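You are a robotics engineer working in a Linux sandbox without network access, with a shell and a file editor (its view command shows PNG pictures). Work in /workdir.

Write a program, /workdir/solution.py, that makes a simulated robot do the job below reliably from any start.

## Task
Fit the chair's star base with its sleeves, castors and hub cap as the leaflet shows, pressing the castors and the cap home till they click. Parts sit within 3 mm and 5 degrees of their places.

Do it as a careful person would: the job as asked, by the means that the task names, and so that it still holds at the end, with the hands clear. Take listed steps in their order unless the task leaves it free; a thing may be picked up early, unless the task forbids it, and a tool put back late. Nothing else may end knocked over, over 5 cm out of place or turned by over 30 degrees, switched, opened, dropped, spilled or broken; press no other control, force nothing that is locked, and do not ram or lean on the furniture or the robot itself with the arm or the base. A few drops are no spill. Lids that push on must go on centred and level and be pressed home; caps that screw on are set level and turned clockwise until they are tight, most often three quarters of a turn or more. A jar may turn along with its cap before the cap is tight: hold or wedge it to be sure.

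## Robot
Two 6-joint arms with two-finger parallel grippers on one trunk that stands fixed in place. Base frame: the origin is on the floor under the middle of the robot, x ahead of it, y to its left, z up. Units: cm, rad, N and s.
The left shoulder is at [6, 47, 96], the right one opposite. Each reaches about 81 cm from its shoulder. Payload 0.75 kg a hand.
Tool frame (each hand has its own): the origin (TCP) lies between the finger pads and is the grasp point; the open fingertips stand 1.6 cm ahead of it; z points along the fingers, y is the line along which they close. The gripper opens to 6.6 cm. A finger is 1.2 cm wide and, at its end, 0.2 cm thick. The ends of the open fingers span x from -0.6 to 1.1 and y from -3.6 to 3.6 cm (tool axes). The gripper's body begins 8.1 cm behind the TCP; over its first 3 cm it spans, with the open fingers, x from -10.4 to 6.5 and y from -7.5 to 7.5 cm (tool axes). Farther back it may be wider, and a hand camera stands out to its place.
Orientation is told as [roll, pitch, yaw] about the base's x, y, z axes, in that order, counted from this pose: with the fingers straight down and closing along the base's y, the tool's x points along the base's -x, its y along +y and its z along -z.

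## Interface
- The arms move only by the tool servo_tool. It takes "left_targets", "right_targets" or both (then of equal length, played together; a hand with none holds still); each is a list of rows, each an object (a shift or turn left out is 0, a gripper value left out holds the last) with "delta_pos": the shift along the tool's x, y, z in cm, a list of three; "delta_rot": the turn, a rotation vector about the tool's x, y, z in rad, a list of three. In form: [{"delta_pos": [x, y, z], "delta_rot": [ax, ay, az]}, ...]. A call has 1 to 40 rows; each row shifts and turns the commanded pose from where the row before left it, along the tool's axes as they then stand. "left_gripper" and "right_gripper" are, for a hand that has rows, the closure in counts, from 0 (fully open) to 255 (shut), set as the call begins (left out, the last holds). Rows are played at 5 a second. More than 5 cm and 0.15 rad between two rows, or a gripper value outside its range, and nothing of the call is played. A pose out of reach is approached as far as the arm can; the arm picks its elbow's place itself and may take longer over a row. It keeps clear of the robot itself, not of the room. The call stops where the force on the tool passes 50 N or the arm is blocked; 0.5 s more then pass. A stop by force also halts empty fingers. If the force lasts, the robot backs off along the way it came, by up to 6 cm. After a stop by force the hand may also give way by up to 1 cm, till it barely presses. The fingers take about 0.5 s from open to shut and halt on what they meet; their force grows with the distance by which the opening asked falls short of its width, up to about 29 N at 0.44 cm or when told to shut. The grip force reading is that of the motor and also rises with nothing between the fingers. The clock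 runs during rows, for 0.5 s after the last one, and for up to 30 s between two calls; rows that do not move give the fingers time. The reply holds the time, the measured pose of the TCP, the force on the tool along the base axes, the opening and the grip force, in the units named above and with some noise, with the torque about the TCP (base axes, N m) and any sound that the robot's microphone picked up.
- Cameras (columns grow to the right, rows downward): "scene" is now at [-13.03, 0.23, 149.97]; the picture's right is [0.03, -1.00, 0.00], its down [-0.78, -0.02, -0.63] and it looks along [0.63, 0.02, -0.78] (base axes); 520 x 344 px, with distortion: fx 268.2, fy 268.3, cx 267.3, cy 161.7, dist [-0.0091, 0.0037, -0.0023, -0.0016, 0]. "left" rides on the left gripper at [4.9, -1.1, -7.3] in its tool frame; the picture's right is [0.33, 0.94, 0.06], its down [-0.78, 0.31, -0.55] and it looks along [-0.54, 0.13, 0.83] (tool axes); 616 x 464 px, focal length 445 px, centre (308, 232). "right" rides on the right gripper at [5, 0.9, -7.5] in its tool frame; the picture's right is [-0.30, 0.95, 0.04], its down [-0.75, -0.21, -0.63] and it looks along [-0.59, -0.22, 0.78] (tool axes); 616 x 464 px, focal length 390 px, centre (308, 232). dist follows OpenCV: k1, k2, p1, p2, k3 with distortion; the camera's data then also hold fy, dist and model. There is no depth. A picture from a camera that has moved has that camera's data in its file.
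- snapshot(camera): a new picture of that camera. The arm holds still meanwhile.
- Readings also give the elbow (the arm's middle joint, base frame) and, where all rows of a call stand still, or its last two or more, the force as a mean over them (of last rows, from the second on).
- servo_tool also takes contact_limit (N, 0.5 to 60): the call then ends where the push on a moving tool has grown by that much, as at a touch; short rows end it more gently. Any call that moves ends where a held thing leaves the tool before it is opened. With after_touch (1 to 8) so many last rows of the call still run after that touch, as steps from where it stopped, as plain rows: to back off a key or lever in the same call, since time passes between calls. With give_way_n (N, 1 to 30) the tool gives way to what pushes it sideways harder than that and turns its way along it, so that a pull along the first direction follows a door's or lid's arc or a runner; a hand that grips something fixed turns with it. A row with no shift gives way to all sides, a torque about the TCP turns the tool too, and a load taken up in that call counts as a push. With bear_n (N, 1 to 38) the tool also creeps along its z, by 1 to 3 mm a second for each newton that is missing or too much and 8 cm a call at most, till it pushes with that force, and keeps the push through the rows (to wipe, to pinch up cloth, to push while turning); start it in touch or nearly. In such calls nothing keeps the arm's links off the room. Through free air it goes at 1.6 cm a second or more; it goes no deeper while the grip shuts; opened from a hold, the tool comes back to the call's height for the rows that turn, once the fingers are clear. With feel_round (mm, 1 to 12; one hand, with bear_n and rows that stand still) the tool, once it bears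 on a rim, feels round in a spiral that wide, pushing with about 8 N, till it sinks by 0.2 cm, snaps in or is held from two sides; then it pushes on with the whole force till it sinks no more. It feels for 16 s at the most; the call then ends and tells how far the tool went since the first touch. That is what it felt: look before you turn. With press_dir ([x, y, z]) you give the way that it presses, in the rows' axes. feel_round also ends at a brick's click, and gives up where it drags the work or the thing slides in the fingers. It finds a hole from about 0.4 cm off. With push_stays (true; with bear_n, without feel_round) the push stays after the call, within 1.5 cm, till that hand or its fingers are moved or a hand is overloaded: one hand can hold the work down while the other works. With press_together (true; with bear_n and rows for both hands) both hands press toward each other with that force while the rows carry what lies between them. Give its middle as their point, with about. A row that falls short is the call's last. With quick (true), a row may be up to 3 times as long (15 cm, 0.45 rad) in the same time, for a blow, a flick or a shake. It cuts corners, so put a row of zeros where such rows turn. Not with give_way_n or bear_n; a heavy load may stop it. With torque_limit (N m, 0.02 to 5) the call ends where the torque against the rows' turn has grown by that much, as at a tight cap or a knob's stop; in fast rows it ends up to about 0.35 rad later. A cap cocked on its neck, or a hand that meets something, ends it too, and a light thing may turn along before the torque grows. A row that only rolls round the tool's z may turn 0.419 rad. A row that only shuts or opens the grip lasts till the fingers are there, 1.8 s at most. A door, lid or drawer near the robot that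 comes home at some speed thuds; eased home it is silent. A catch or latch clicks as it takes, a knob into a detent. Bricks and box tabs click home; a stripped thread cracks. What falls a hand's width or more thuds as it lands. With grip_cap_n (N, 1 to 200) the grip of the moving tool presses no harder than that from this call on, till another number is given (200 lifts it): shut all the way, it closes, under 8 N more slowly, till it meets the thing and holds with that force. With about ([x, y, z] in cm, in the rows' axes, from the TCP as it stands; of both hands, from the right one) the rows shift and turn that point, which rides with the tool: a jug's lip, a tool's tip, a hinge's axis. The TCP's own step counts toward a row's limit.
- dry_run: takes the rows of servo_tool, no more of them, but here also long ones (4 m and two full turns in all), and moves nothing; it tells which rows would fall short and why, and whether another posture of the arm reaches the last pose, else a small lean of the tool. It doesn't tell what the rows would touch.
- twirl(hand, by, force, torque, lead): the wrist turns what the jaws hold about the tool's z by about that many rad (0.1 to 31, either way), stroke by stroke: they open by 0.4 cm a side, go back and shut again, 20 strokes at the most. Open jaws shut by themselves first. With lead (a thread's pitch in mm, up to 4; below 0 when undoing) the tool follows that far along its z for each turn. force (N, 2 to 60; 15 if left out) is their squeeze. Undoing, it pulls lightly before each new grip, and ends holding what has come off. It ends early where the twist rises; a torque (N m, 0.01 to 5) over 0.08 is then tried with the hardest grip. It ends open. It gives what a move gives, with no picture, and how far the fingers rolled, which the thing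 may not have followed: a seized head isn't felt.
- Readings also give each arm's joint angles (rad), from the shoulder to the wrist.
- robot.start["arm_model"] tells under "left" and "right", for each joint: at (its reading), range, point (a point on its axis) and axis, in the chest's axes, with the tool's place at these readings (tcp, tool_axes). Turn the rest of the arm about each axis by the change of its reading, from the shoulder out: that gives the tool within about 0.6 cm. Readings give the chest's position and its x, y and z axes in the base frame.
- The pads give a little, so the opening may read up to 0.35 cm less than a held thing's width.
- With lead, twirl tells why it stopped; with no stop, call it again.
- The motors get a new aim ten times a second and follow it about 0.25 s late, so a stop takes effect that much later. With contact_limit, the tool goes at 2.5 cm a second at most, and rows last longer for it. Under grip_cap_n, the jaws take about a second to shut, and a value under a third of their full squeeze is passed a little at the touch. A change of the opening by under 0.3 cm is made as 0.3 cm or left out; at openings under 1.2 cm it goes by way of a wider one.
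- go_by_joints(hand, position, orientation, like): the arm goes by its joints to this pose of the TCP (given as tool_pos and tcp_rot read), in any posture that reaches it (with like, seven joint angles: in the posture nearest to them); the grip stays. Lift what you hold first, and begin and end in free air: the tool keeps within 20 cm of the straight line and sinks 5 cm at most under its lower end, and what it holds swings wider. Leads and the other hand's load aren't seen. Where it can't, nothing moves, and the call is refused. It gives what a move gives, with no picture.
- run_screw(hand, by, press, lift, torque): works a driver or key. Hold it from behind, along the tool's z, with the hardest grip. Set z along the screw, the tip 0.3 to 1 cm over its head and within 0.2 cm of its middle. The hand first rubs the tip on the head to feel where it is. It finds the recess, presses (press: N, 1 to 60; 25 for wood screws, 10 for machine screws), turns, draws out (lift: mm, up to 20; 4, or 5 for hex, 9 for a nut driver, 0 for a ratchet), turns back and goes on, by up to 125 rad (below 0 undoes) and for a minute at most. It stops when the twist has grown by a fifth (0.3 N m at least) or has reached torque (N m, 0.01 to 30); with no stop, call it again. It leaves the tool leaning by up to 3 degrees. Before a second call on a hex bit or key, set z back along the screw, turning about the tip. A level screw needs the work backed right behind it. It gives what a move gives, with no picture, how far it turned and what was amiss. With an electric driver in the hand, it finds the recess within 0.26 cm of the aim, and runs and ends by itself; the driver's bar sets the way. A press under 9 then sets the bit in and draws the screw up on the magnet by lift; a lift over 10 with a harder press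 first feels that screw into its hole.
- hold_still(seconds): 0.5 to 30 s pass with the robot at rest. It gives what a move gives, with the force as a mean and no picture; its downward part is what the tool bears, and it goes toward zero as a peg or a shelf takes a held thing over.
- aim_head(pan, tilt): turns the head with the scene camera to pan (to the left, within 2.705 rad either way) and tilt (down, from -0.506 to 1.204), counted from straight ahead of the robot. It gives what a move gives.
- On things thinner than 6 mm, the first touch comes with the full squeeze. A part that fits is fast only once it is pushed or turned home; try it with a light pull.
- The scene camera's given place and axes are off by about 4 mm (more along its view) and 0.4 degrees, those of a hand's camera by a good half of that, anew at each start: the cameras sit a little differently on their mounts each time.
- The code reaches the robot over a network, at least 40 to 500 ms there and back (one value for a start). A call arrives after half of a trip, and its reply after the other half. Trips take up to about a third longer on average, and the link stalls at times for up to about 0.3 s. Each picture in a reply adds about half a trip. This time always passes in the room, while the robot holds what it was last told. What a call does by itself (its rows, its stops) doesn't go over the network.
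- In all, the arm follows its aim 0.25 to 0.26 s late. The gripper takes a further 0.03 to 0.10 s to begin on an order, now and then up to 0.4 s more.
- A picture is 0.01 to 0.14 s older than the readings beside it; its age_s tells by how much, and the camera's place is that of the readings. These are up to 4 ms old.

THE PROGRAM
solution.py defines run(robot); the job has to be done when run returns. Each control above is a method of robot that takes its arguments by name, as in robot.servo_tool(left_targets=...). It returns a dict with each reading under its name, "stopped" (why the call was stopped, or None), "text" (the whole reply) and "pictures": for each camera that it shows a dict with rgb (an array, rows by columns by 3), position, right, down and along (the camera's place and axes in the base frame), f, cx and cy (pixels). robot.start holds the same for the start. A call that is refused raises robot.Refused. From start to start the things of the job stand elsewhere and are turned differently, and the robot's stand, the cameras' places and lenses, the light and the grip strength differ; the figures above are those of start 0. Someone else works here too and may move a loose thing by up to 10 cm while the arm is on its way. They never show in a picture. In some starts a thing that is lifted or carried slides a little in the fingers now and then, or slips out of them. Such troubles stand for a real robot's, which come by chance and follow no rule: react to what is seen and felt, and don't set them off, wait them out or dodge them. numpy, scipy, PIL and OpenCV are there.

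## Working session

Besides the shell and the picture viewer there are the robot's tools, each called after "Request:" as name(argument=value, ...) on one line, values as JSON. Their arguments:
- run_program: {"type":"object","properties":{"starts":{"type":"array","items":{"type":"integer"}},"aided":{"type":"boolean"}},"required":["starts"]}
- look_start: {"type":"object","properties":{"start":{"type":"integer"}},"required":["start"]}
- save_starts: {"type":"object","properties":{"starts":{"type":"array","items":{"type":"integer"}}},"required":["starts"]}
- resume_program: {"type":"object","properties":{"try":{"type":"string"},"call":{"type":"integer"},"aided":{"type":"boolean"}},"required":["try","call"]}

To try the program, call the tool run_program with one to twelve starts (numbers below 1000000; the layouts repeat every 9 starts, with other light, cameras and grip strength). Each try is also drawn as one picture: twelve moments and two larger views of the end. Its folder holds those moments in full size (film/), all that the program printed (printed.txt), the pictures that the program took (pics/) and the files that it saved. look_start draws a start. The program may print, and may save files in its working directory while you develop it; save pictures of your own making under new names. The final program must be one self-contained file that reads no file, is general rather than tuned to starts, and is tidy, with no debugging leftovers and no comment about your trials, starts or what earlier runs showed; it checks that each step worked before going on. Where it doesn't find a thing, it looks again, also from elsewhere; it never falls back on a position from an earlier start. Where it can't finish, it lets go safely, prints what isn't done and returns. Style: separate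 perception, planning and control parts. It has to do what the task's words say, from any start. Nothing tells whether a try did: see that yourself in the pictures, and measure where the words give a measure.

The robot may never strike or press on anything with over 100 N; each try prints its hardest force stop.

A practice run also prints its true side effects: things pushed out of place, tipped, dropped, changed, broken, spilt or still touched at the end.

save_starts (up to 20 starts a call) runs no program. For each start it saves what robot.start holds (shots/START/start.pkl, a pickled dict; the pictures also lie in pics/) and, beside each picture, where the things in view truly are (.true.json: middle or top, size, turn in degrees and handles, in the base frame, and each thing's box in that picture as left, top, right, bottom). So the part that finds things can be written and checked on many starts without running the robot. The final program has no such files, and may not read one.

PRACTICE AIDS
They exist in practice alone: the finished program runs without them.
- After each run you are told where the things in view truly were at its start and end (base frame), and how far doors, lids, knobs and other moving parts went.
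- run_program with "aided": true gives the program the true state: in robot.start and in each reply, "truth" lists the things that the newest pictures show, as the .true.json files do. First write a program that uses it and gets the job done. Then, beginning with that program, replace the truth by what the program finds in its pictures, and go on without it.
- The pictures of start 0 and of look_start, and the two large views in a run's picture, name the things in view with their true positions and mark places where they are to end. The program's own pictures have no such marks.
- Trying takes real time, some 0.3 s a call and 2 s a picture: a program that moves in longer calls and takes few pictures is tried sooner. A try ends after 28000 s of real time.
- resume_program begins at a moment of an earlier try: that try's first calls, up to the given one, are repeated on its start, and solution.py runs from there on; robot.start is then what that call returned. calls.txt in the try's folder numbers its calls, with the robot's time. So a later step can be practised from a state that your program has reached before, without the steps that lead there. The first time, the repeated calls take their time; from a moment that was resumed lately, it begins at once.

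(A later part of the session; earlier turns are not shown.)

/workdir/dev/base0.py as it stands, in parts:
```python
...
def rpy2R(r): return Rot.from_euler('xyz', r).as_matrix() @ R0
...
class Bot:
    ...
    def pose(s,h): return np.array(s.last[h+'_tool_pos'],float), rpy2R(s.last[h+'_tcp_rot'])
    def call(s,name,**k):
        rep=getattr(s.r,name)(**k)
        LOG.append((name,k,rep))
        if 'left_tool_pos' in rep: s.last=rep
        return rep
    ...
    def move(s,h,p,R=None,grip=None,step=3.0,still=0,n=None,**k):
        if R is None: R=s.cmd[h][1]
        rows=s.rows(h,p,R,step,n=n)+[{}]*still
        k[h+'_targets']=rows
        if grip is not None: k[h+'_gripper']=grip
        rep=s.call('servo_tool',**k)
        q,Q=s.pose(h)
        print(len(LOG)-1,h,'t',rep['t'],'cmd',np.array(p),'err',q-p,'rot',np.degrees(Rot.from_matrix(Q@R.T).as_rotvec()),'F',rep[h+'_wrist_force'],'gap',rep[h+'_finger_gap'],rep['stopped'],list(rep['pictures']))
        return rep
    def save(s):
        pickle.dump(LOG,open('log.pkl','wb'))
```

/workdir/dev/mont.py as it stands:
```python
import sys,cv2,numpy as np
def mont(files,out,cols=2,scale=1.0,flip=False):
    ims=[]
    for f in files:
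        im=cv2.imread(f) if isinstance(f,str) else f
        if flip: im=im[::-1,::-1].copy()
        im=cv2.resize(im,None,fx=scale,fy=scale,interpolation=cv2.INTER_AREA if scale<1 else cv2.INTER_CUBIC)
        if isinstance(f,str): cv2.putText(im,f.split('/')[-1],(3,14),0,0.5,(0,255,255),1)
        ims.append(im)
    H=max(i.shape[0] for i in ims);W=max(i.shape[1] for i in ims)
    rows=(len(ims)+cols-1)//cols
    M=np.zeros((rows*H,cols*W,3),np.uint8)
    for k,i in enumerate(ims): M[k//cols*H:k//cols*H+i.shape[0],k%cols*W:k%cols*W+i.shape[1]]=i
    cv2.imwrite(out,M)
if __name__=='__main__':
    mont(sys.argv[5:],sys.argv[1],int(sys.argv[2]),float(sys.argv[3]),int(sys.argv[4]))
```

View /workdir/tmp/a.png

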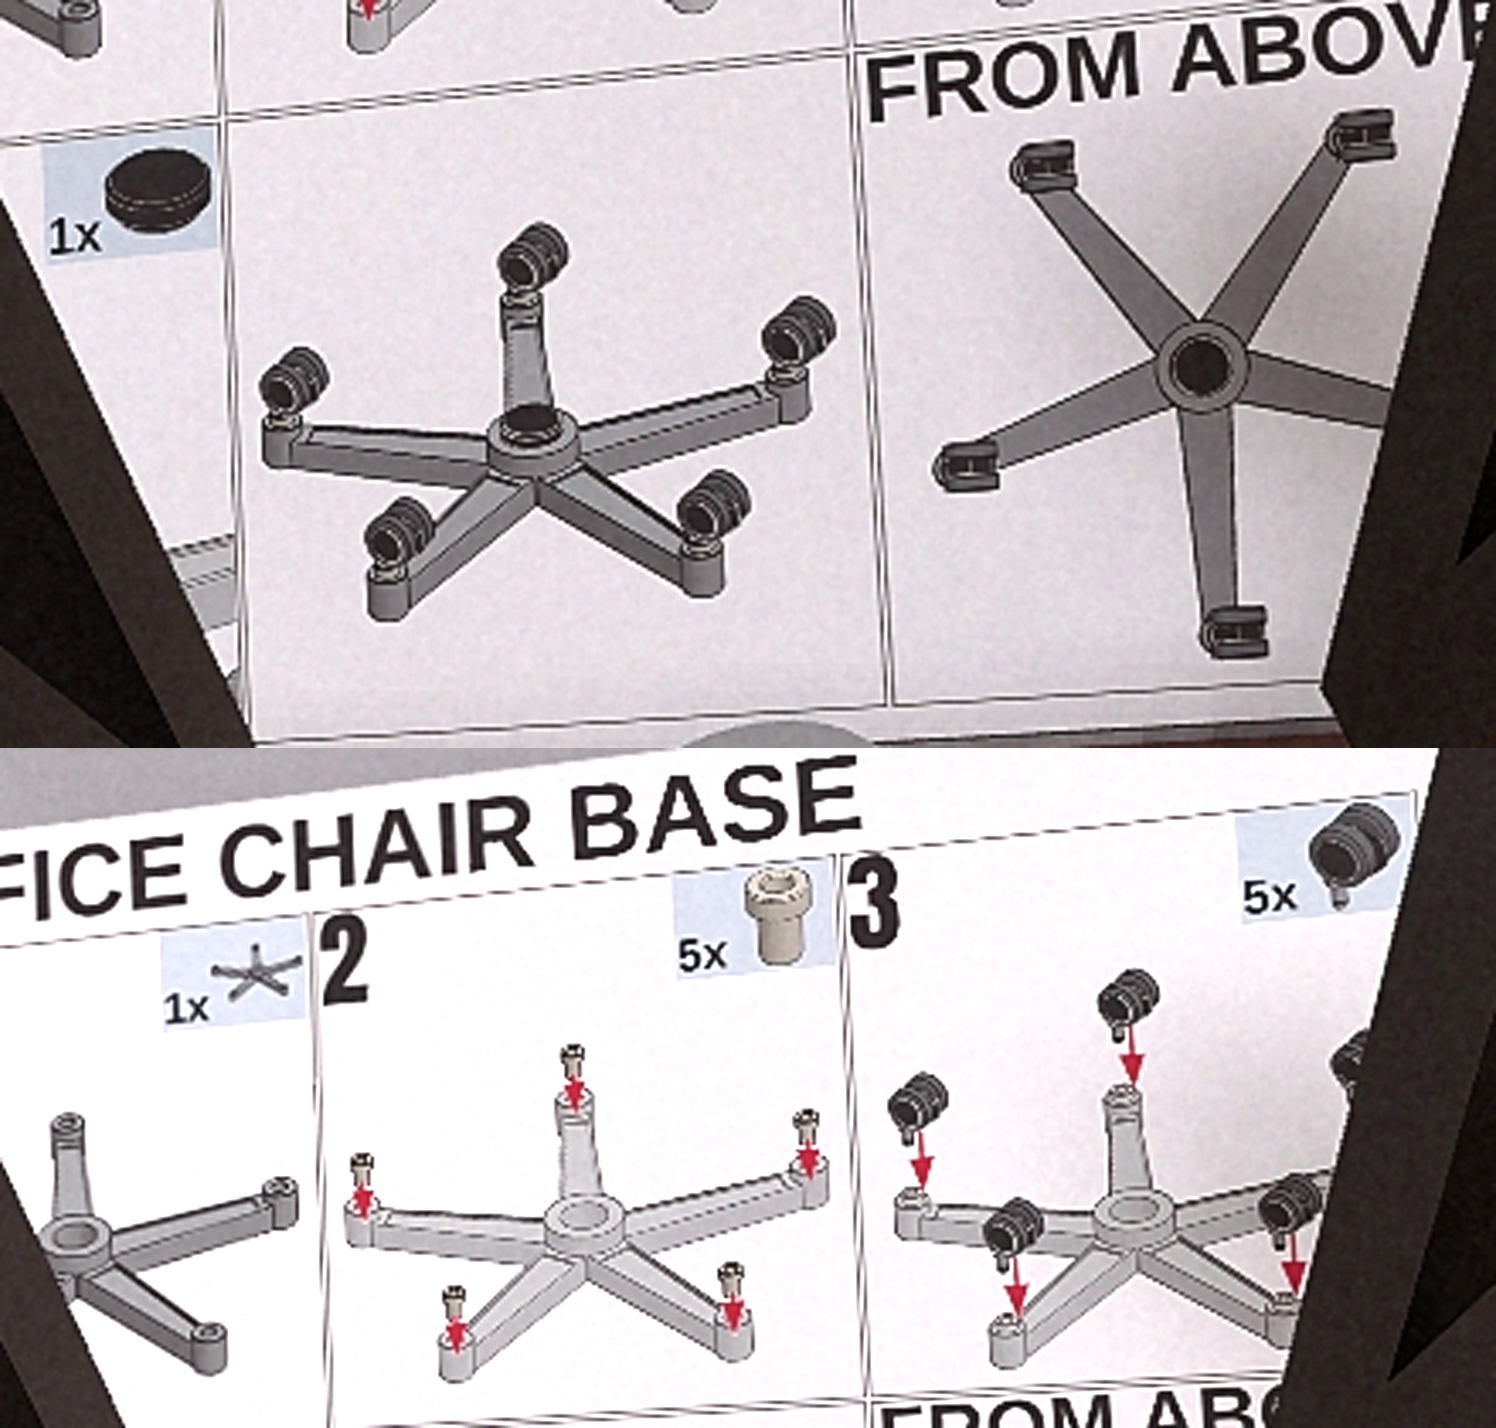

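```bash
cd /workdir/dev && cat > kin0.py <<'EOF'
JOINTS=[0,1,3,4,5,6]
class Kin:
    def __init__(s,model,chest):
        s.at=np.array(model['at'])[JOINTS]; s.rng=np.array(model['range'])[JOINTS]
        s.pt=np.array(model['point'])[JOINTS]+chest; ax=np.array(model['axis'])[JOINTS]; s.ax=ax/np.linalg.norm(ax,axis=1)[:,None]
        s.tcp=np.array(model['tcp'])+chest; s.R=Rot.from_matrix(np.array(model['tool_axes']).T).as_matrix()
    def fk(s,q,jac=False):
        R=np.eye(3);t=np.zeros(3);A=[];P=[]
        for i in range(6):
            A.append(R@s.ax[i]);P.append(R@s.pt[i]+t)
            Ri=cv2.Rodrigues(s.ax[i]*(q[i]-s.at[i]))[0]
            t=t+R@(s.pt[i]-Ri@s.pt[i]);R=R@Ri
        p=R@s.tcp+t
        if not jac: return p,R@s.R
        A=np.array(A);P=np.array(P)
        return p,R@s.R,np.vstack([np.cross(A,p-P).T,A.T])
    def ik(s,p,R,q):
        q=np.array(q,float)
        for _ in range(60):
            a,B,J=s.fk(q,True)
            e=np.r_[p-a,Rot.from_matrix(R@B.T).as_rotvec()]
            W=np.r_[1,1,1,20,20,20.]
            if np.abs(e*W).max()<1e-5:break
            Jw=J*W[:,None]
            d=np.linalg.solve(Jw.T@Jw+0.05*np.eye(6),Jw.T@(e*W))
            q+=d*min(1,0.3/np.abs(d).max())
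        return q
EOF
cat > t1.py <<'EOF'
exec(open('/workdir/dev/base0.py').read()+open('/workdir/dev/kin0.py').read())
L=pickle.load(open('/workdir/runs/005_start1/log.pkl','rb'))
st=L[0][2]
for h in ['left','right']:
    K=Kin(st['arm_model'][h],np.array([0,0,96.]))
    print(K.pt,np.linalg.norm(np.diff(np.vstack([K.pt,K.tcp]),axis=0),axis=1))
    print(K.fk(np.zeros(6)))
    for n,k,r in L:
        if h+'_targets' in k:
            q=np.array(r[h+'_joint angles'])[JOINTS]
            p,R=K.fk(q); print(p-r[h+'_tool_pos'],np.degrees(Rot.from_matrix(R@rpy2R(r[h+'_tcp_rot']).T).as_rotvec()), (K.ik(np.array(r[h+'_tool_pos']),rpy2R(r[h+'_tcp_rot']),q)-q)*1000)
print(L[4][2]['truth'][:2])
last=None
for n,k,r in L:
    if 'left_tool_pos' in r: last=r
    for h in ['left','right']:
        if h in r['pictures']:
            p=r['pictures'][h];R=rpy2R(last[h+'_tcp_rot'])
            print(h,R.T@(p['position']-last[h+'_tool_pos']),R.T@p['along'],R.T@p['right'],p['age_s'])
EOF
python3 t1.py
```

```text
[[  6.    47.    91.2 ]
 [  6.    47.    96.  ]
 [ 16.19  33.48 121.47]
 [ 28.23  17.51 121.62]
 [ 34.24   9.52 121.7 ]
 [ 34.17   9.63 111.23]] [ 4.8   30.583 20.001  9.998 10.471  9.501]
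(array([ 11.957,  47.005, 175.968]), array([[ 1.   ,  0.001, -0.001],
       [-0.001,  1.   ,  0.   ],
       [ 0.001, -0.   ,  1.   ]]))
[-0.034  0.019 -0.028] [ 0.03  -0.005  0.021] [-0.191  0.969 -2.02   0.516  0.942 -0.67 ]
[-0.005 -0.021  0.018] [-0.028 -0.007  0.046] [-0.411  0.23   0.363 -0.433 -0.292 -1.121]
[-0.005 -0.021  0.018] [-0.028 -0.007  0.046] [-0.411  0.23   0.363 -0.433 -0.292 -1.121]
[-0.001  0.011 -0.025] [ 0.104  0.06  -0.029] [-0.511 -1.232  0.677  1.679 -1.015 -0.946]
[-0.001 -0.004  0.032] [0.011 0.019 0.161] [-0.181  0.616  0.525  0.195 -1.492 -3.144]
[-0.04   0.002 -0.023] [0.054 0.026 0.075] [-0.383  0.251 -1.479  1.294  0.945 -2.597]
[ 0.019  0.044 -0.087] [0.01  0.027 0.004] [ 0.955  0.197 -3.249 -0.101  2.544  0.9  ]
[ 0.008 -0.011 -0.024] [ 0.059  0.036 -0.052] [-0.223 -7.31  13.6    0.53  -7.356  1.159]
[ 0.028  0.028 -0.027] [-0.063  0.011  0.023] [  1.022  10.528 -22.169  -1.251  11.984  -0.167]
[ 0.005  0.046 -0.016] [-0.092  0.091  0.096] [ 1.459  2.753 -5.977 -2.229  2.358 -1.031]
[-0.021  0.001 -0.076] [-0.076  0.039  0.042] [ 0.353 -0.011 -2.567 -1.501  2.631 -0.104]
[ 0.002  0.039 -0.014] [ 0.044 -0.027  0.063] [ 0.373  0.252 -1.007  1.028  0.953 -1.161]
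[ 0.017 -0.009  0.024] [-0.027 -0.04   0.012] [ 0.053  0.356  0.459 -0.112  0.03  -0.1  ]
[ 0.034  0.022 -0.002] [ 0.068  0.008 -0.035] [-0.877 -0.754  0.8    0.863  0.653 -0.412]
[[  6.   -47.    91.19]
 [  6.   -47.    96.  ]
 [ 11.31 -43.51 125.92]
 [ 28.03 -32.55 125.21]
 [ 36.38 -27.07 124.86]
 [ 36.28 -27.15 114.38]] [ 4.81  30.587 20.005  9.994 10.481  9.501]
(array([ 11.938, -46.998, 175.983]), array([[ 1.   , -0.001, -0.001],
       [ 0.001,  1.   ,  0.   ],
       [ 0.001, -0.   ,  1.   ]]))
[-0.051  0.034 -0.017] [-0.002  0.066  0.144] [-1.389  0.202 -0.857 -0.395 -0.435  1.278]
[-0.017  0.014  0.031] [ 0.027 -0.094  0.024] [-0.703  1.942 -1.25   0.174  1.014 -0.395]
[-0.003  0.018  0.022] [ 0.046 -0.064  0.057] [-0.365  1.099 -0.529 -0.368  0.769  0.86 ]
[-0.018 -0.017  0.023] [-0.024  0.066 -0.003] [ 0.195  0.548 -0.201 -0.554 -1.139  1.024]
[-0.026  0.004 -0.022] [-0.105  0.025  0.138] [-1.439 -0.122 -0.653  1.618 -0.286  0.584]
[{'name': 'star base', 'centre': [53.3, 0.7, 76.1], 'size': [50.6, 48.4, 5.2], 'yaw': -89.0, 'tilt': 0, 'foot_top_z': [73.5, 78.7]}, {'name': 'castor sleeve', 'centre': [30.2, 37.1, 76.3], 'size': [2.4, 2.3, 3.1], 'yaw': -73.0, 'tilt': 0, 'foot_top_z': [74.7, 77.8]}]
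left [ 5.588 -1.539 -7.247] [-0.596  0.132  0.792] [0.318 0.944 0.082] 0.03
right [ 4.703  1.741 -7.   ] [-0.569 -0.22   0.793] [-0.272  0.96   0.07 ] 0.029
left [ 5.56  -1.574 -7.269] [-0.596  0.133  0.792] [0.319 0.944 0.082] 0.014
left [ 5.526 -1.575 -7.145] [-0.596  0.132  0.792] [0.319 0.944 0.082] 0.044
left [ 5.545 -1.625 -7.185] [-0.596  0.133  0.792] [0.32  0.944 0.082] 0.035
left [ 5.595 -1.439 -7.278] [-0.596  0.133  0.792] [0.32  0.944 0.082] 0.034
left [ 5.554 -1.603 -7.271] [-0.596  0.131  0.792] [0.317 0.945 0.082] 0.04
left [ 5.556 -1.555 -7.267] [-0.597  0.13   0.791] [0.318 0.944 0.084] 0.033
left [ 5.575 -1.538 -7.292] [-0.596  0.131  0.793] [0.319 0.944 0.083] 0.029
left [ 5.584 -1.574 -7.25 ] [-0.597  0.131  0.791] [0.319 0.944 0.085] 0.029
left [ 5.595 -1.521 -7.232] [-0.595  0.132  0.793] [0.319 0.944 0.081] 0.016
left [ 5.637 -1.552 -7.301] [-0.595  0.132  0.793] [0.319 0.944 0.082] 0.016
right [ 4.721  1.683 -6.911] [-0.57  -0.219  0.792] [-0.273  0.96   0.069] 0.033
right [ 4.731  1.729 -6.915] [-0.57  -0.219  0.792] [-0.272  0.96   0.07 ] 0.035
right [ 4.687  1.702 -6.977] [-0.568 -0.221  0.793] [-0.276  0.959  0.069] 0.02
right [ 4.811  1.708 -6.921] [-0.576 -0.217  0.788] [-0.273  0.96   0.065] 0.023
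```

```bash
cd /workdir/dev && cat > kin0.py <<'EOF'
def Rz(a): c,s=np.cos(a),np.sin(a); return np.array([[c,-s,0],[s,c,0],[0,0,1.]])
def Ry(a): c,s=np.cos(a),np.sin(a); return np.array([[c,0,s],[0,1.,0],[-s,0,c]])
SH={'left':np.array([6,47,96.]),'right':np.array([6,-47,96.])}
UP=np.array([5.955,0,30.]);FORE=30.;HAND=19.972
def fk(h,q):
    A=Rz(q[0])@Ry(q[1]);B=A@Ry(q[2]);R=B@Rz(q[3])@Ry(q[4])@Rz(q[5])
    return SH[h]+A@UP+B[:,2]*FORE+R[:,2]*HAND,R
def ik(h,p,R):
    w=np.array(p)-HAND*R[:,2]-SH[h]; q0=np.arctan2(w[1],w[0]); r=np.hypot(w[0],w[1]); d=np.linalg.norm(w);U=np.linalg.norm(UP);a0=np.arctan2(UP[0],UP[2])
    bend=np.arccos(np.clip((d*d-U*U-FORE**2)/(2*U*FORE),-1,1))
    q1=np.arctan2(r,w[2])-np.arctan2(FORE*np.sin(bend),U+FORE*np.cos(bend))-a0; q2=bend+a0
    W=(Rz(q0)@Ry(q1+q2)).T@R
    return np.array([q0,q1,q2,np.arctan2(W[1,2],W[0,2]),np.arccos(np.clip(W[2,2],-1,1)),np.arctan2(W[2,1],-W[2,0])])
EOF
cat > e3.py <<'EOF'
def things(rep,name): return [t for t in rep['truth'] if t['name']==name]
def run(robot):
    b=Bot(robot); rng=np.random.default_rng(0); rec=[]
    try:
        for h,c in (('left',[42,22,90]),('right',[45,-15,92])):
            R=rpy2R([0,0,-0.5 if h=='left' else 0.5])
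            b.move(h,c,R); q0=ik(h,c,R)
            seq=[0,.04,.045,.05,.045,.04,.03,.02,.01,0,-.01,-.02,-.03,-.04,-.042,-.044,-.02,0,.01,.02,.03,-.03,.03,-.03]
            for d in seq:
                p,Q=fk(h,q0+d*np.array([1,1,-1,1,1,1]))
                b.move(h,p,Q); a=ik(h,*b.pose(h))-ik(h,p,Q)
                b.call('hold_still',seconds=0.5); a2=ik(h,*b.pose(h))-ik(h,p,Q)
                b.call('hold_still',seconds=2); a3=ik(h,*b.pose(h))-ik(h,p,Q)
                print('J',h,d,(a*1000).round(0),(a2*1000).round(0),(a3*1000).round(0))
        b.move('right',[30,-40,100],rpy2R([0,0,0]))
        sb=things(robot.start,'star base')[0]; k=sb['size'][0]/50.6; R=24.6*k; a=np.radians(sb['yaw']+90)
        hub=np.array(sb['centre'][:2])+0.0955*R*np.array([np.cos(a),np.sin(a)])
        th=a+np.radians(108); h='left'
        P=lambda th,z:np.r_[hub+18*np.array([np.cos(th),np.sin(th)]),z]
        b.move(h,P(th,88),rpy2R([0,0,th-np.pi])); b.call('snapshot',camera=h)
        b.move(h,P(th,sb['foot_top_z'][0]+2.6)); b.call('snapshot',camera=h)
        b.move(h,b.cmd[h][0],grip=255,still=2); b.call('snapshot',camera=h)
        for i in range(1,7):
            t=th+i*np.radians(12)
            b.move(h,P(t,b.cmd[h][0][2]),rpy2R([0,0,t-np.pi]),step=1.0)
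            print(things(b.call('snapshot',camera='scene'),'star base'))
        b.move(h,b.cmd[h][0],grip=0,still=2)
        b.move(h,P(t,95))
    finally:
        b.save()
EOF
cat base0.py kin0.py e3.py > ../solution.py
```

```text
(no output)
```

Request:
run_program(starts=[1], aided=true)

```text
start 1: the program ran to its end; ended at 290 s after 167 calls; force stops 0; side effects: none; picture: runs/007_start1/film.png
truly, at the start (base frame, cm): star base middle [53.3, 0.7, 76.1], turned -89.0 degrees; castor sleeve middle [30.2, 37.1, 76.3], turned -73.0 degrees; castor sleeve middle [38.7, 36.6, 76.3], turned -106.0 degrees; castor sleeve middle [42.5, 36.0, 76.3], turned -102.0 degrees; castor sleeve middle [46.5, 36.5, 76.3], turned -82.0 degrees; castor sleeve middle [53.0, 35.9, 76.3], turned -72.0 degrees; twin castor middle [35.0, -36.2, 78.2], turned 0.0 degrees; twin castor middle [35.1, -45.9, 78.2], turned 0.0 degrees; twin castor middle [45.0, -36.2, 78.2], turned 0.0 degrees; twin castor middle [45.1, -45.8, 78.2], turned 0.0 degrees; twin castor middle [55.1, -36.1, 78.2], turned 0.0 degrees; hub cap middle [38.4, 51.4, 74.6], turned 106.0 degrees
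truly, at the end (base frame, cm): star base middle [51.1, -8.8, 76.1], turned -43.0 degrees; castor sleeve middle [30.2, 37.1, 76.3], turned -73.0 degrees; castor sleeve middle [38.7, 36.6, 76.3], turned -106.0 degrees; twin castor middle [35.0, -36.2, 78.2], turned 0.0 degrees; twin castor middle [35.1, -45.9, 78.2], turned 0.0 degrees; twin castor middle [45.0, -36.2, 78.2], turned 0.0 degrees; twin castor middle [45.1, -45.8, 78.2], turned 0.0 degrees; twin castor middle [55.1, -36.1, 78.2], turned 0.0 degrees; hub cap middle [38.4, 51.4, 74.6], turned 106.0 degrees
ght -0.03 [  1.  36. -12.   3.   7.   1.] [  2.  35. -11.  -1.   6.   1.] [  2.  35. -11.  -1.   6.   1.]
147 right t 264.7 cmd [ 30 -40 100] err [ 0.34  0.26 -0.26] rot [0.229 0.    0.115] F [4.8, 1.2, 0.1] gap 6.61 None []
148 left t 266.9 cmd [49.789 17.76  88.   ] err [-0.329 -0.26   0.4  ] rot [-0.866 -0.3    0.182] F [-6.2, 3.7, 0.1] gap 6.61 None []
150 left t 269.2 cmd [49.789 17.76  76.1  ] err [ 0.301 -0.52   0.95 ] rot [-0.972 -0.519  0.241] F [0.2, -1.4, 1.8] gap 6.61 None []
152 left t 271.4 cmd [49.789 17.76  76.1  ] err [ 0.191 -0.53   0.69 ] rot [-0.795 -0.155  0.296] F [-6.8, 2.5, 2.1] gap 3.57 None []
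154 left t 273.6 cmd [46.378 16.17  76.1  ] err [1.142 0.57  0.39 ] rot [-0.096 -1.108 -2.874] F [8.9, 0.0, 7.5] gap 3.69 None []
[{'name': 'star base', 'centre': [51.9, 0.4, 76.1], 'size': [50.6, 48.4, 5.2], 'yaw': -85.0, 'tilt': 0, 'foot_top_z': [73.5, 78.7]}]
156 left t 275.8 cmd [43.373 13.905 76.1  ] err [ 0.927  0.665 -0.04 ] rot [ 0.729 -0.656 -3.421] F [7.0, 0.7, 7.4] gap 3.84 None []
[{'name': 'star base', 'centre': [50.5, -1.2, 76.1], 'size': [50.6, 48.4, 5.2], 'yaw': -78.0, 'tilt': 0, 'foot_top_z': [73.5, 78.7]}]
158 left t 278.0 cmd [40.904 11.065 76.1  ] err [ 0.166  0.365 -0.17 ] rot [ 0.389 -0.152 -4.477] F [1.6, 0.5, -1.0] gap 3.91 None []
[{'name': 'star base', 'centre': [49.5, -3.2, 76.1], 'size': [50.6, 48.4, 5.2], 'yaw': -70.0, 'tilt': 0, 'foot_top_z': [73.5, 78.7]}]
160 left t 280.2 cmd [39.08   7.774 76.1  ] err [-0.23   0.396 -0.27 ] rot [ 0.712  0.295 -5.02 ] F [-4.7, 5.5, 0.1] gap 4.07 None []
[{'name': 'star base', 'centre': [49.2, -5.1, 76.1], 'size': [50.6, 48.4, 5.2], 'yaw': -62.0, 'tilt': 0, 'foot_top_z': [73.5, 78.7]}]
162 left t 282.5 cmd [37.98   4.176 76.1  ] err [-0.44   0.284 -0.26 ] rot [ 0.54   0.282 -5.216] F [-3.1, 4.4, -1.9] gap 4.22 None []
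[{'name': 'star base', 'centre': [49.7, -7.1, 76.1], 'size': [50.6, 48.4, 5.2], 'yaw': -53.0, 'tilt': 0, 'foot_top_z': [73.5, 78.7]}]
164 left t 284.7 cmd [37.652  0.427 76.1  ] err [-0.402  0.243 -0.31 ] rot [ 0.809  0.141 -6.387] F [-5.8, 6.3, -3.5] gap 4.33 None []
[{'name': 'star base', 'centre': [51.1, -8.8, 76.1], 'size': [50.6, 48.4, 5.2], 'yaw': -43.0, 'tilt': 0, 'foot_top_z': [73.5, 78.7]}]
166 left t 287.1 cmd [37.652  0.427 76.1  ] err [-0.132 -0.067  0.09 ] rot [ 0.115  0.002 -0.312] F [-4.2, 6.3, 0.5] gap 6.61 None []
167 left t 289.3 cmd [37.652  0.427 95.   ] err [-0.032 -0.107 -0.87 ] rot [ 0.794  0.527 -0.316] F [-3.5, 3.6, -2.0] gap 6.61 None []
```

```bash
cd /workdir; grep '^J' runs/007_start1/printed.txt; P=runs/007_start1/pics; python3 dev/mont.py tmp/a.png 3 0.8 1 $(ls $P/*left.png | grep -v 000_)
```

```text
J left 0 [-4. -6.  4. -7.  0. -2.] [-4. -6.  4. -7.  0. -2.] [-4. -6.  4. -7.  0. -2.]
J left 0.04 [ -4. -26.  24. -14. -16.   2.] [ -2. -23.  21. -11. -12.   2.] [ -2. -23.  21. -11. -12.   2.]
J left 0.045 [ -3. -21.  18. -11.  -9.  -2.] [ -2. -20.  16. -11.  -9.  -2.] [ -2. -20.  16. -11.  -9.  -2.]
J left 0.05 [ -2. -21.  17. -12.  -8.   5.] [ -1. -21.  17. -12.  -8.   8.] [ -1. -21.  17. -12.  -8.   8.]
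J left 0.045 [  4. -14.   9.  -7.  -1.  11.] [  3. -14.   8.  -7.  -1.  12.] [  3. -14.   8.  -7.  -1.  12.]
J left 0.04 [ 6. -8.  3. -4. -0.  6.] [ 6. -8.  3. -4. -0.  6.] [ 6. -8.  3. -4. -0.  6.]
J left 0.03 [ 6.  1.  3. -6. -5. 10.] [ 6.  1.  3. -6. -5. 10.] [ 6.  1.  3. -6. -5. 10.]
J left 0.02 [ 6. 10. -5. -5.  4. 15.] [ 5. 10. -5. -5.  4. 15.] [ 5. 10. -5. -5.  4. 15.]
J left 0.01 [ 6. 21. -5. -7.  2. 11.] [ 5. 21. -3. -7.  1. 10.] [ 5. 21. -3. -7.  1. 10.]
J left 0 [ 4. 26. -5. -3.  5.  3.] [ 4. 26. -5. -5.  5.  4.] [ 4. 26. -5. -5.  5.  4.]
J left -0.01 [ 4. 26. -5. -5.  7.  9.] [ 4. 26. -5. -5.  7.  9.] [ 4. 26. -5. -5.  7.  9.]
J left -0.02 [ 3. 24. -0. -1. -1.  4.] [ 1. 22.  2. -1. -2.  1.] [ 1. 22.  2. -1. -2.  1.]
J left -0.03 [ 3. 23. -1.  0.  1.  7.] [ 2. 23. -1.  0.  1.  7.] [ 2. 23. -1.  0.  1.  7.]
J left -0.04 [ 2. 22. -0. -1.  0.  5.] [ 2. 22. -0. -1.  0.  5.] [ 2. 22. -0. -1.  0.  5.]
J left -0.042 [ 2. 25. -3.  1.  2.  5.] [ 2. 25. -3.  1.  2.  5.] [ 2. 25. -3.  1.  2.  5.]
J left -0.044 [ 1. 25. -4.  3.  1.  4.] [ 1. 25. -4.  3.  1.  4.] [ 1. 25. -4.  3.  1.  4.]
J left -0.02 [ -0.   1.  17. -11. -13.   5.] [ 0.  2. 12. -9. -7.  5.] [ 0.  2. 12. -9. -7.  5.]
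J left 0 [ -3. -14.  10. -12.  -8.   3.] [ -2. -14.  10. -12.  -8.   4.] [ -2. -14.  10. -12.  -8.   4.]
J left 0.01 [ -2. -17.  12. -11.  -7.  -3.] [ -2. -17.  12. -11.  -7.  -3.] [ -2. -17.  12. -11.  -7.  -3.]
J left 0.02 [ -3. -16.  12. -11.  -6.  -1.] [ -4. -15.  11. -10.  -6.  -1.] [ -4. -15.  11. -10.  -6.  -1.]
J left 0.03 [ -4. -16.  10. -11.  -5.  -5.] [ -4. -16.   9. -11.  -5.  -5.] [ -4. -16.   9. -11.  -5.  -5.]
J left -0.03 [ 8. 26. -6. -5.  6. 13.] [ 7. 25. -6. -6.  6. 13.] [ 7. 25. -6. -6.  6. 13.]
J left 0.03 [ -2. -15.   9.  -9.  -4.  -2.] [ -1. -15.   9.  -9.  -4.  -0.] [ -1. -15.   9.  -9.  -4.  -0.]
J left -0.03 [10. 26. -5. -5.  5. 15.] [ 8. 25. -1. -6.  0. 10.] [ 8. 25. -1. -6.  0. 10.]
J right 0 [-4. -3.  5.  1.  5.  3.] [-4. -3.  5.  1.  5.  3.] [-3. -3.  4.  1.  5.  3.]
J right 0.04 [-5. -3.  2. -4. -1. -8.] [-5. -3.  0. -2.  0. -7.] [-5. -3.  0. -2.  0. -7.]
J right 0.045 [-3. -6.  3. -8. -3. -6.] [-3. -6.  4. -8. -3. -4.] [-3. -6.  4. -8. -3. -4.]
J right 0.05 [-3. -2. -1. -9.  3. -7.] [-3. -2. -1. -9.  3. -6.] [-3. -2. -1. -9.  3. -6.]
J right 0.045 [ 2.  3. -7. -4.  3. -1.] [ 1.  1. -4. -4. -1. -1.] [ 1.  1. -4. -4. -1. -1.]
J right 0.04 [ 3.  6. -8. -1.  4.  2.] [ 3.  6. -8. -1.  4.  2.] [ 2.  6. -7. -1.  4.  2.]
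J right 0.03 [  3.  16. -15.  -0.  13.   4.] [  2.  18. -18.   2.  12.   2.] [  2.  18. -18.   2.  12.   2.]
J right 0.02 [  2.  27. -17.   2.  11.   6.] [  2.  27. -15.  -1.   7.   7.] [  2.  27. -15.  -1.   7.   7.]
J right 0.01 [  3.  36. -19.  -1.  12.   2.] [  3.  36. -19.  -1.  12.   2.] [  3.  36. -19.  -1.  12.   2.]
J right 0 [  3.  36. -14.   1.   8.   6.] [  3.  36. -14.   1.   8.   5.] [  3.  36. -14.   1.   8.   5.]
J right -0.01 [  3.  37. -14.   2.   8.   7.] [  3.  37. -14.   2.   8.   6.] [  3.  37. -14.   2.   8.   6.]
J right -0.02 [  1.  37. -15.   4.  10.   0.] [  1.  34. -10.   2.   6.   1.] [  1.  34. -10.   2.   6.   1.]
J right -0.03 [  2.  34. -11.   6.   7.   4.] [  2.  34. -11.   6.   6.   4.] [  2.  34. -11.   6.   6.   4.]
J right -0.04 [  4.  35. -11.   2.   7.   2.] [ 3. 31. -4.  2. -0.  1.] [ 3. 31. -4.  2. -0.  1.]
J right -0.042 [ 2. 31. -6.  4.  3.  4.] [ 2. 31. -6.  4.  3.  4.] [ 2. 31. -6.  4.  3.  4.]
J right -0.044 [ 2. 34. -7.  6.  4.  3.] [ 2. 34. -7.  6.  4.  3.] [ 2. 34. -7.  6.  4.  3.]
J right -0.02 [-3. 11. -8. -5.  9. -8.] [-3. 11. -9. -5. 10. -8.] [-3. 11. -9. -5. 10. -8.]
J right 0 [-3. -6.  0. -6.  2. -4.] [-2. -4. -3. -5.  6. -3.] [-2. -4. -3. -5.  6. -3.]
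J right 0.01 [-3. -4. -0. -4.  0. -1.] [-3. -2. -4. -4.  5. -1.] [-3. -2. -4. -4.  5. -1.]
J right 0.02 [-3. -3. -4. -4.  2. -5.] [-2. -1. -6. -4.  6. -4.] [-2. -1. -6. -4.  6. -4.]
J right 0.03 [ 0. -2. -4. -9.  4. -4.] [ 0. -2. -5. -9.  4. -4.] [ 0. -2. -5. -9.  4. -4.]
J right -0.03 [  2.  37. -15.   1.  11.   5.] [  2.  34. -13.  -2.   8.   1.] [  2.  34. -13.  -2.   8.   1.]
J right 0.03 [-4. -7.  5. -6. -3. -7.] [-3. -3.  1. -5.  3. -7.] [-3. -3.  1. -5.  3. -7.]
J right -0.03 [  1.  36. -12.   3.   7.   1.] [  2.  35. -11.  -1.   6.   1.] [  2.  35. -11.  -1.   6.   1.]
```

View /workdir/tmp/a.png

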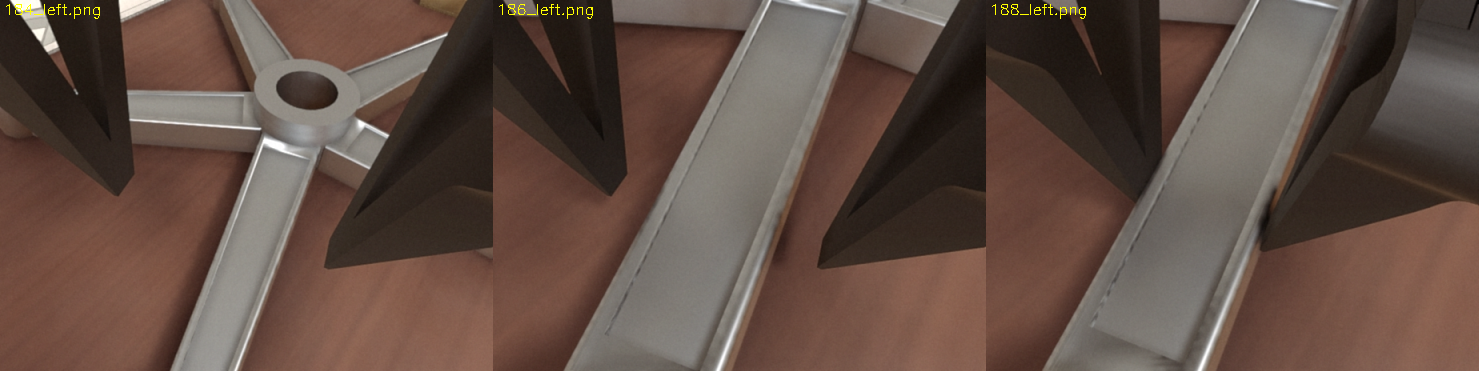

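```bash
cd /workdir/dev && cat >> kin0.py <<'EOF'
def jac(h,q):
    p,R=fk(h,q);J=np.zeros((6,6))
    for i in range(6):
        d=np.array(q,float);d[i]+=1e-6;a,B=fk(h,d)
        J[:,i]=np.r_[(a-p)/100,Rot.from_matrix(B@R.T).as_rotvec()]/1e-6
    return J
EOF
cat > t2.py <<'EOF'
exec(open('/workdir/dev/base0.py').read()+open('/workdir/dev/kin0.py').read())
from scipy.optimize import least_squares
L=pickle.load(open('/workdir/runs/007_start1/log.pkl','rb'))
st=L[0][2]
print([l for l in L[3][2]['text'].split('\n') if 'left' in l])
for h in ['left','right']:
    p,R=np.array(st[h+'_tool_pos']),rpy2R(st[h+'_tcp_rot'])
    q=ik(h,p,R); 
    tilt=q[1]+q[2]+q[4]-np.pi; q[1]-=tilt*0.7;q[2]-=tilt*0.3
    p=fk(h,q)[0];R=rpy2R([0,0,0]); print('tilt',tilt)
    D=[];T=[];act=False
    for n,k,r in L[1:147]:
        if n=='servo_tool': act=h+'_targets' in k
        for row in k.get(h+'_targets',[]):
            p=p+R@row.get('delta_pos',[0,0,0]);R=R@Rot.from_rotvec(row.get('delta_rot',[0,0,0])).as_matrix()
        if n=='hold_still' and k['seconds']==2 and act:
            qm=ik(h,np.array(r[h+'_tool_pos']),rpy2R(r[h+'_tcp_rot']))
            qj=np.array(r[h+'_joint angles'])[[0,1,3,4,5,6]]*([-1,1,1,-1,1,-1] if h=='left' else 1)
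            D.append(ik(h,p,R)-qj);T.append(jac(h,qm).T@np.r_[r[h+'_wrist_force'],r[h+'_ft_torque']])
            print((D[-1]*1000).round(0),((qm-qj)*1000).round(0),T[-1].round(2),r[h+'_wrist_force'])
    D=np.array(D);T=np.array(T)
    for i in range(6):
        c=np.polyfit(D[:,i],T[:,i],1);print(i,c,np.std(T[:,i]-np.polyval(c,D[:,i])))
EOF
python3 t2.py
```

```text
['left_tool_pos: [41.75, 21.8, 90.15]', 'left_tcp_rot: [-0.007, -0.001, -0.499]', 'left_wrist_force: [1.8, -1.8, 1.5]', 'left_mean force: [2.36, -2.04, 1.11]', 'left_ft_torque: [0.11, 0.11, 0.01]', 'left_finger_gap: 6.61', 'left_grasp_force: 0.0', 'left_joint angles: [0.611, 0.36, 0.0, 1.618, 0.007, 1.162, 0.108]', 'left_elbow: [19.2, 37.7, 122.01]']
tilt 0.012198094857888808
[ 5. -3. -7.  2. -0.  1.] [ 0.  0. -1. -0.  1. -1.] [-0.22 -0.79 -1.58 -0.03 -0.66  0.01] [3.0, -2.7, 1.6]
[  3.  13. -21.   5.  10.  -1.] [ 0. -1.  2. -1. -2.  0.] [ 0.1   0.19  1.66 -0.04  0.98 -0.02] [-4.8, 3.2, 0.0]
[  3.  11. -17.   7.   6.   2.] [-0.  0.  1.  1. -2. -1.] [ 0.15  0.44  1.93 -0.    1.06 -0.01] [-5.1, 3.5, -0.5]
[  1.  13. -19.   8.   8.  -7.] [-1.  1.  0.  1.  1. -0.] [ 0.38  0.44  1.94  0.07  1.07 -0.02] [-4.9, 3.9, -0.5]
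[ -2.   6. -10.   3.   1. -12.] [ 0.  1.  1.  1.  0. -1.] [ 0.32  1.06  2.31  0.04  1.09 -0.  ] [-4.9, 3.8, -1.8]
[-6.  1. -5. -0.  1. -7.] [-1.  2. -0.  1.  1. -2.] [ 0.05 -0.53 -0.33  0.11  0.11  0.02] [0.3, 0.0, 1.5]
[ -5.  -9.  -6.   1.   3. -10.] [-0.  1. -0.  0. -1. -1.] [-0.08  0.34  0.05  0.01 -0.13  0.02] [0.4, -0.4, -0.9]
[ -5. -19.   4.   1.  -7. -14.] [-1.  0.  1.  1. -3. -0.] [-0.05 -0.36 -1.33  0.05 -0.73  0.02] [3.4, -2.3, 0.4]
[ -4. -29.   1.   2.  -3. -10.] [ 0.  1. -0. -0. -2. -0.] [ 0.15 -0.29 -1.86  0.12 -1.09  0.04] [5.4, -3.1, 0.0]
[ -2. -36.   4.   0.  -6.  -4.] [ 1. -1.  1. -0. -0. -0.] [-0.1   0.12 -1.7  -0.   -1.2   0.03] [5.2, -3.8, -1.1]
[ -3. -35.   3.   2.  -7. -11.] [-0. -0.  1.  1.  0. -2.] [ 0.44  0.18 -1.69  0.21 -1.17 -0.01] [5.9, -3.0, -1.1]
[  1. -31.  -4.  -3.   1.  -1.] [ 1. -0.  1. -0. -0. -0.] [ 0.05  0.02 -1.57  0.1  -1.01  0.07] [4.8, -3.2, -0.6]
[ -2. -33.   0.  -3.  -4.  -8.] [-1. -2.  1.  1. -3. -1.] [ 0.46 -0.02 -1.98  0.24 -1.32  0.05] [6.3, -3.3, -0.8]
[ -0. -32.   0.  -4.  -4.  -6.] [ 1. -1.  2. -1. -3. -1.] [ 0.33  0.22 -1.59  0.16 -1.11  0.02] [5.4, -3.2, -1.1]
[ -0. -34.   0.  -6.  -4.  -4.] [ 1. -1. -1. -1. -1.  1.] [ 0.51  0.29 -1.82  0.21 -1.3   0.01] [6.4, -3.5, -1.4]
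[ -1. -34.   2.  -6.  -3.  -6.] [-1. -0. -0.  1. -1. -2.] [ 0.02  0.57 -1.42  0.02 -1.13  0.02] [5.1, -3.9, -1.9]
[  1. -10. -15.   4.   8.  -5.] [ 0.  1. -1. -1.  1. -0.] [ 0.32  0.75  1.28  0.09  0.47 -0.04] [-2.0, 2.3, -1.6]
[  3.   4. -12.   7.   7.  -4.] [ 0. -1.  0.  0. -0.  0.] [-0.45  0.32  1.74 -0.28  0.96 -0.06] [-5.3, 2.3, -0.4]
[  3.   7. -12.   7.   3.   2.] [-0. -1.  2.  1. -4. -1.] [-0.07  0.15  1.91 -0.04  1.18 -0.01] [-5.6, 3.6, 0.2]
[  4.   5. -13.   5.   6.   1.] [-1. -1.  0. -0.  1. -1.] [-0.49  0.39  1.82 -0.28  1.03 -0.04] [-5.5, 2.2, -0.4]
[  5.   7. -11.   6.   3.   6.] [-0. -0.  1.  0. -1. -0.] [-0.48  0.6   1.87 -0.29  0.97 -0.04] [-5.3, 2.0, -0.9]
[ -6. -34.   4.   1.  -8. -11.] [-0.  0.  0. -1. -1.  2.] [ 0.17 -0.02 -1.7   0.1  -1.07  0.04] [5.2, -3.3, -0.5]
[  2.   7. -11.   4.   3.   1.] [ 0.  1. -0.  0. -1. -0.] [ 0.39 -0.03  1.51  0.08  1.02 -0.04] [-4.3, 3.7, 0.6]
[ -8. -34.   0.   1.  -2. -11.] [-1. -0.  1. -1. -1. -1.] [-0.23  0.15 -1.72 -0.03 -1.16  0.04] [5.0, -4.3, -1.0]
0 [-18.5     0.052] 0.2840511331193968
1 [4.095 0.225] 0.38881896539652894
2 [-193.827   -1.202] 0.7508028548287569
3 [-20.493   0.062] 0.11261724648984245
4 [161.891  -0.177] 0.5398204907178383
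5 [-2.705 -0.011] 0.029008960787141568
tilt 0.01136425387406037
[  3.  -4. -11.  -2.  -2.  -1.] [-0. -0. -0. -1.  1.  2.] [ 0.39  0.51  2.    0.09  1.51 -0.03] [-5.8, -3.8, -0.2]
[ 4. -6. -4.  2. -1.  9.] [-1. -2.  2.  1. -3.  2.] [-0.05  0.7   2.29 -0.13  1.55 -0.05] [-6.0, -5.7, -0.8]
[ 2. -1. -9.  6.  4.  8.] [-0. -0.  1. -1. -1.  3.] [-0.34 -0.01  0.99 -0.17  0.85  0.  ] [-2.7, -3.4, 0.4]
[ 2. -5. -7.  7.  1.  9.] [-0. -0. -2. -1.  2.  2.] [-0.23  0.49  1.92 -0.25  1.33 -0.04] [-5.0, -5.4, -0.5]
[ -1. -10.  -0.   2.   1.   3.] [ 1. -2.  2. -1. -2.  1.] [ 0.74 -1.03 -1.43  0.3  -0.63 -0.01] [1.9, 3.7, 1.9]
[ -3. -15.   5.   1.  -4.  -2.] [-0. -2.  4.  1. -3. -0.] [ 0.06 -0.09 -0.19  0.08 -0.12  0.02] [0.3, 0.5, 0.1]
[ -2. -25.   9.  -2.  -9.  -3.] [-0.  0. -2.  1.  1. -1.] [-0.36 -0.6  -1.58 -0.12 -0.97  0.01] [4.6, 3.2, 0.9]
[ -2. -35.  11.  -2.  -7.  -6.] [ 0. -2.  2. -2. -2.  1.] [-0.05 -0.25 -1.73  0.03 -1.27  0.04] [5.3, 4.6, 0.0]
[ -3. -45.  14.   1. -12.   0.] [-0. -2.  1.  0. -3.  2.] [ 0.25 -0.39 -2.15  0.16 -1.56 -0.01] [6.1, 5.8, 0.1]
[ -2. -44.   8.  -0.  -8.  -3.] [ 1. -1.  1.  1. -3.  3.] [ 0.32 -0.47 -2.4   0.22 -1.71  0.02] [6.7, 6.4, 0.2]
[ -2. -44.   9.  -3.  -8.  -6.] [ 1. -0.  1. -1. -2.  0.] [-0.13  0.06 -1.82 -0.03 -1.47 -0.01] [6.4, 4.8, -0.7]
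[ -1. -43.   7.  -3.  -6.   1.] [ 0. -2.  3. -1. -2.  2.] [ 0.2  -0.23 -1.7   0.1  -1.24  0.04] [5.0, 4.5, 0.0]
[ -3. -43.   7.  -6.  -7.  -4.] [-1. -2.  2.  0. -2. -0.] [ 0.3  -0.38 -2.36  0.12 -1.71  0.03] [6.8, 6.0, 0.1]
[ -4. -40.  -1.  -2.  -1.  -1.] [-0. -1.  1. -0. -3.  0.] [-0.1  -0.46 -2.13 -0.04 -1.44  0.01] [6.5, 4.6, 0.5]
[ -3. -40.   1.  -4.  -3.  -3.] [-1. -1.  1. -0. -2.  1.] [ 0.31 -0.36 -1.78  0.1  -1.3   0.01] [4.8, 4.3, 0.1]
[ -1. -42.   3.  -6.  -5.  -2.] [ 1. -0.  2. -0. -3.  1.] [-0.37  0.79 -1.16 -0.12 -1.34  0.03] [5.8, 3.4, -2.2]
[  4. -19.   4.   4.  -9.   8.] [ 1. -1.  1. -1. -1.  1.] [-0.39  1.51  2.32 -0.19  1.15 -0.02] [-4.4, -4.4, -2.7]
[ 1. -2. -4.  5. -2.  5.] [-1.  1. -0. -0.  1.  2.] [ 0.02  0.84  2.48 -0.02  1.58  0.  ] [-6.7, -5.4, -1.3]
[ 2. -6. -2.  3. -3.  2.] [-1. -1.  1. -1. -1.  1.] [ 0.03  0.48  1.66 -0.05  1.09 -0.05] [-4.6, -3.9, -0.7]
[ 2. -5. -2.  2. -3.  6.] [-0.  1. -2. -1.  0.  2.] [ 0.11  0.78  2.16  0.    1.36 -0.03] [-5.8, -4.8, -1.2]
[ 0. -5.  1.  8. -4.  4.] [ 0.  0.  2. -0. -2. -0.] [ 0.21  0.59  2.21  0.01  1.51 -0.03] [-6.4, -5.2, -0.7]
[ -3. -41.   7.   3.  -7.   0.] [-1.  0.  0.  1. -0.  1.] [-0.33  0.42 -0.94 -0.17 -0.95 -0.  ] [4.4, 2.5, -1.2]
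[ 3. -4. -6.  3. -0.  8.] [-0. -0.  1. -1.  0.  1.] [-0.03  0.57  2.11 -0.1   1.43 -0.04] [-5.8, -5.3, -0.7]
[ -1. -43.   5.   0.  -5.   0.] [ 1. -1.  1. -1. -1.  1.] [ 0.46 -0.48 -2.22  0.18 -1.53 -0.02] [6.1, 5.7, 0.4]
0 [-21.208   0.039] 0.28661852507687025
1 [16.175  0.511] 0.5239358101457585
2 [-212.278    0.262] 1.2852657661304974
3 [-13.889   0.011] 0.12989601505544424
4 [180.8     0.604] 1.1342075536882592
5 [-3.98 -0.  ] 0.020377101791397997
```

```bash
cd /workdir/dev && cat > e4.py <<'EOF'
def things(rep,name): return [t for t in rep['truth'] if t['name']==name]
def run(robot):
    b=Bot(robot); rng=np.random.default_rng(1)
    try:
        for h,sg in (('left',1),('right',-1)):
            r=b.call('go_by_joints',hand=h,position=[28,45*sg,102],orientation=[0,0,0]); b.cmd[h]=(np.array([28,45*sg,102.]),rpy2R([0,0,0]))
            print([l for l in r['text'].split('\n') if h in l or l.startswith('t:')])
        b.call('snapshot',camera='scene')
        sb=things(robot.start,'star base')[0]; k=sb['size'][0]/50.6; R=24.6*k; a=np.radians(sb['yaw']+90)
        hub=np.array(sb['centre'][:2])+0.0955*R*np.array([np.cos(a),np.sin(a)])
        for h,sg in (('left',1),('right',-1)):
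            poses=[]
            while len(poses)<26:
                th=np.radians(rng.uniform(85,200))*sg; r=rng.uniform(10,28); z=rng.uniform(88,100)
                p=np.r_[hub+r*np.array([np.cos(th),np.sin(th)]),z]
                Q=rpy2R([rng.normal(0,0.1),rng.choice([0,0,-0.2,-0.4]) if r>15 else 0,th-np.pi*sg+rng.uniform(-0.5,0.5)])
                if np.linalg.norm(p-20*Q[:,2]-SH[h])<57: poses.append((abs(th),p,Q))
            poses.sort(key=lambda t:t[0])
            for _,p,Q in poses:
                b.move(h,p,Q,still=2); b.call('snapshot',camera=h)
            th=np.radians(130)*sg
            p=np.r_[hub+16*np.array([np.cos(th),np.sin(th)]),94];Q=rpy2R([0,0,th-np.pi*sg]);q0=ik(h,p,Q)
            for j in range(6):
                for d in (1,-1):
                    q=q0.copy();q[j]+=0.07*d
                    b.move(h,*fk(h,q)); b.move(h,p,Q,still=2); b.call('snapshot',camera=h)
            b.move(h,[28,45*sg,102],rpy2R([0,0,0]))
    finally:
        b.save()
EOF
cat base0.py kin0.py e4.py > ../solution.py; sed -i 's/^        print(len(LOG)-1,h/        if VERB: print(len(LOG)-1,h/; s/^LOG=\[\]/LOG=[];VERB=False/' ../solution.py
```

```text
(no output)
```

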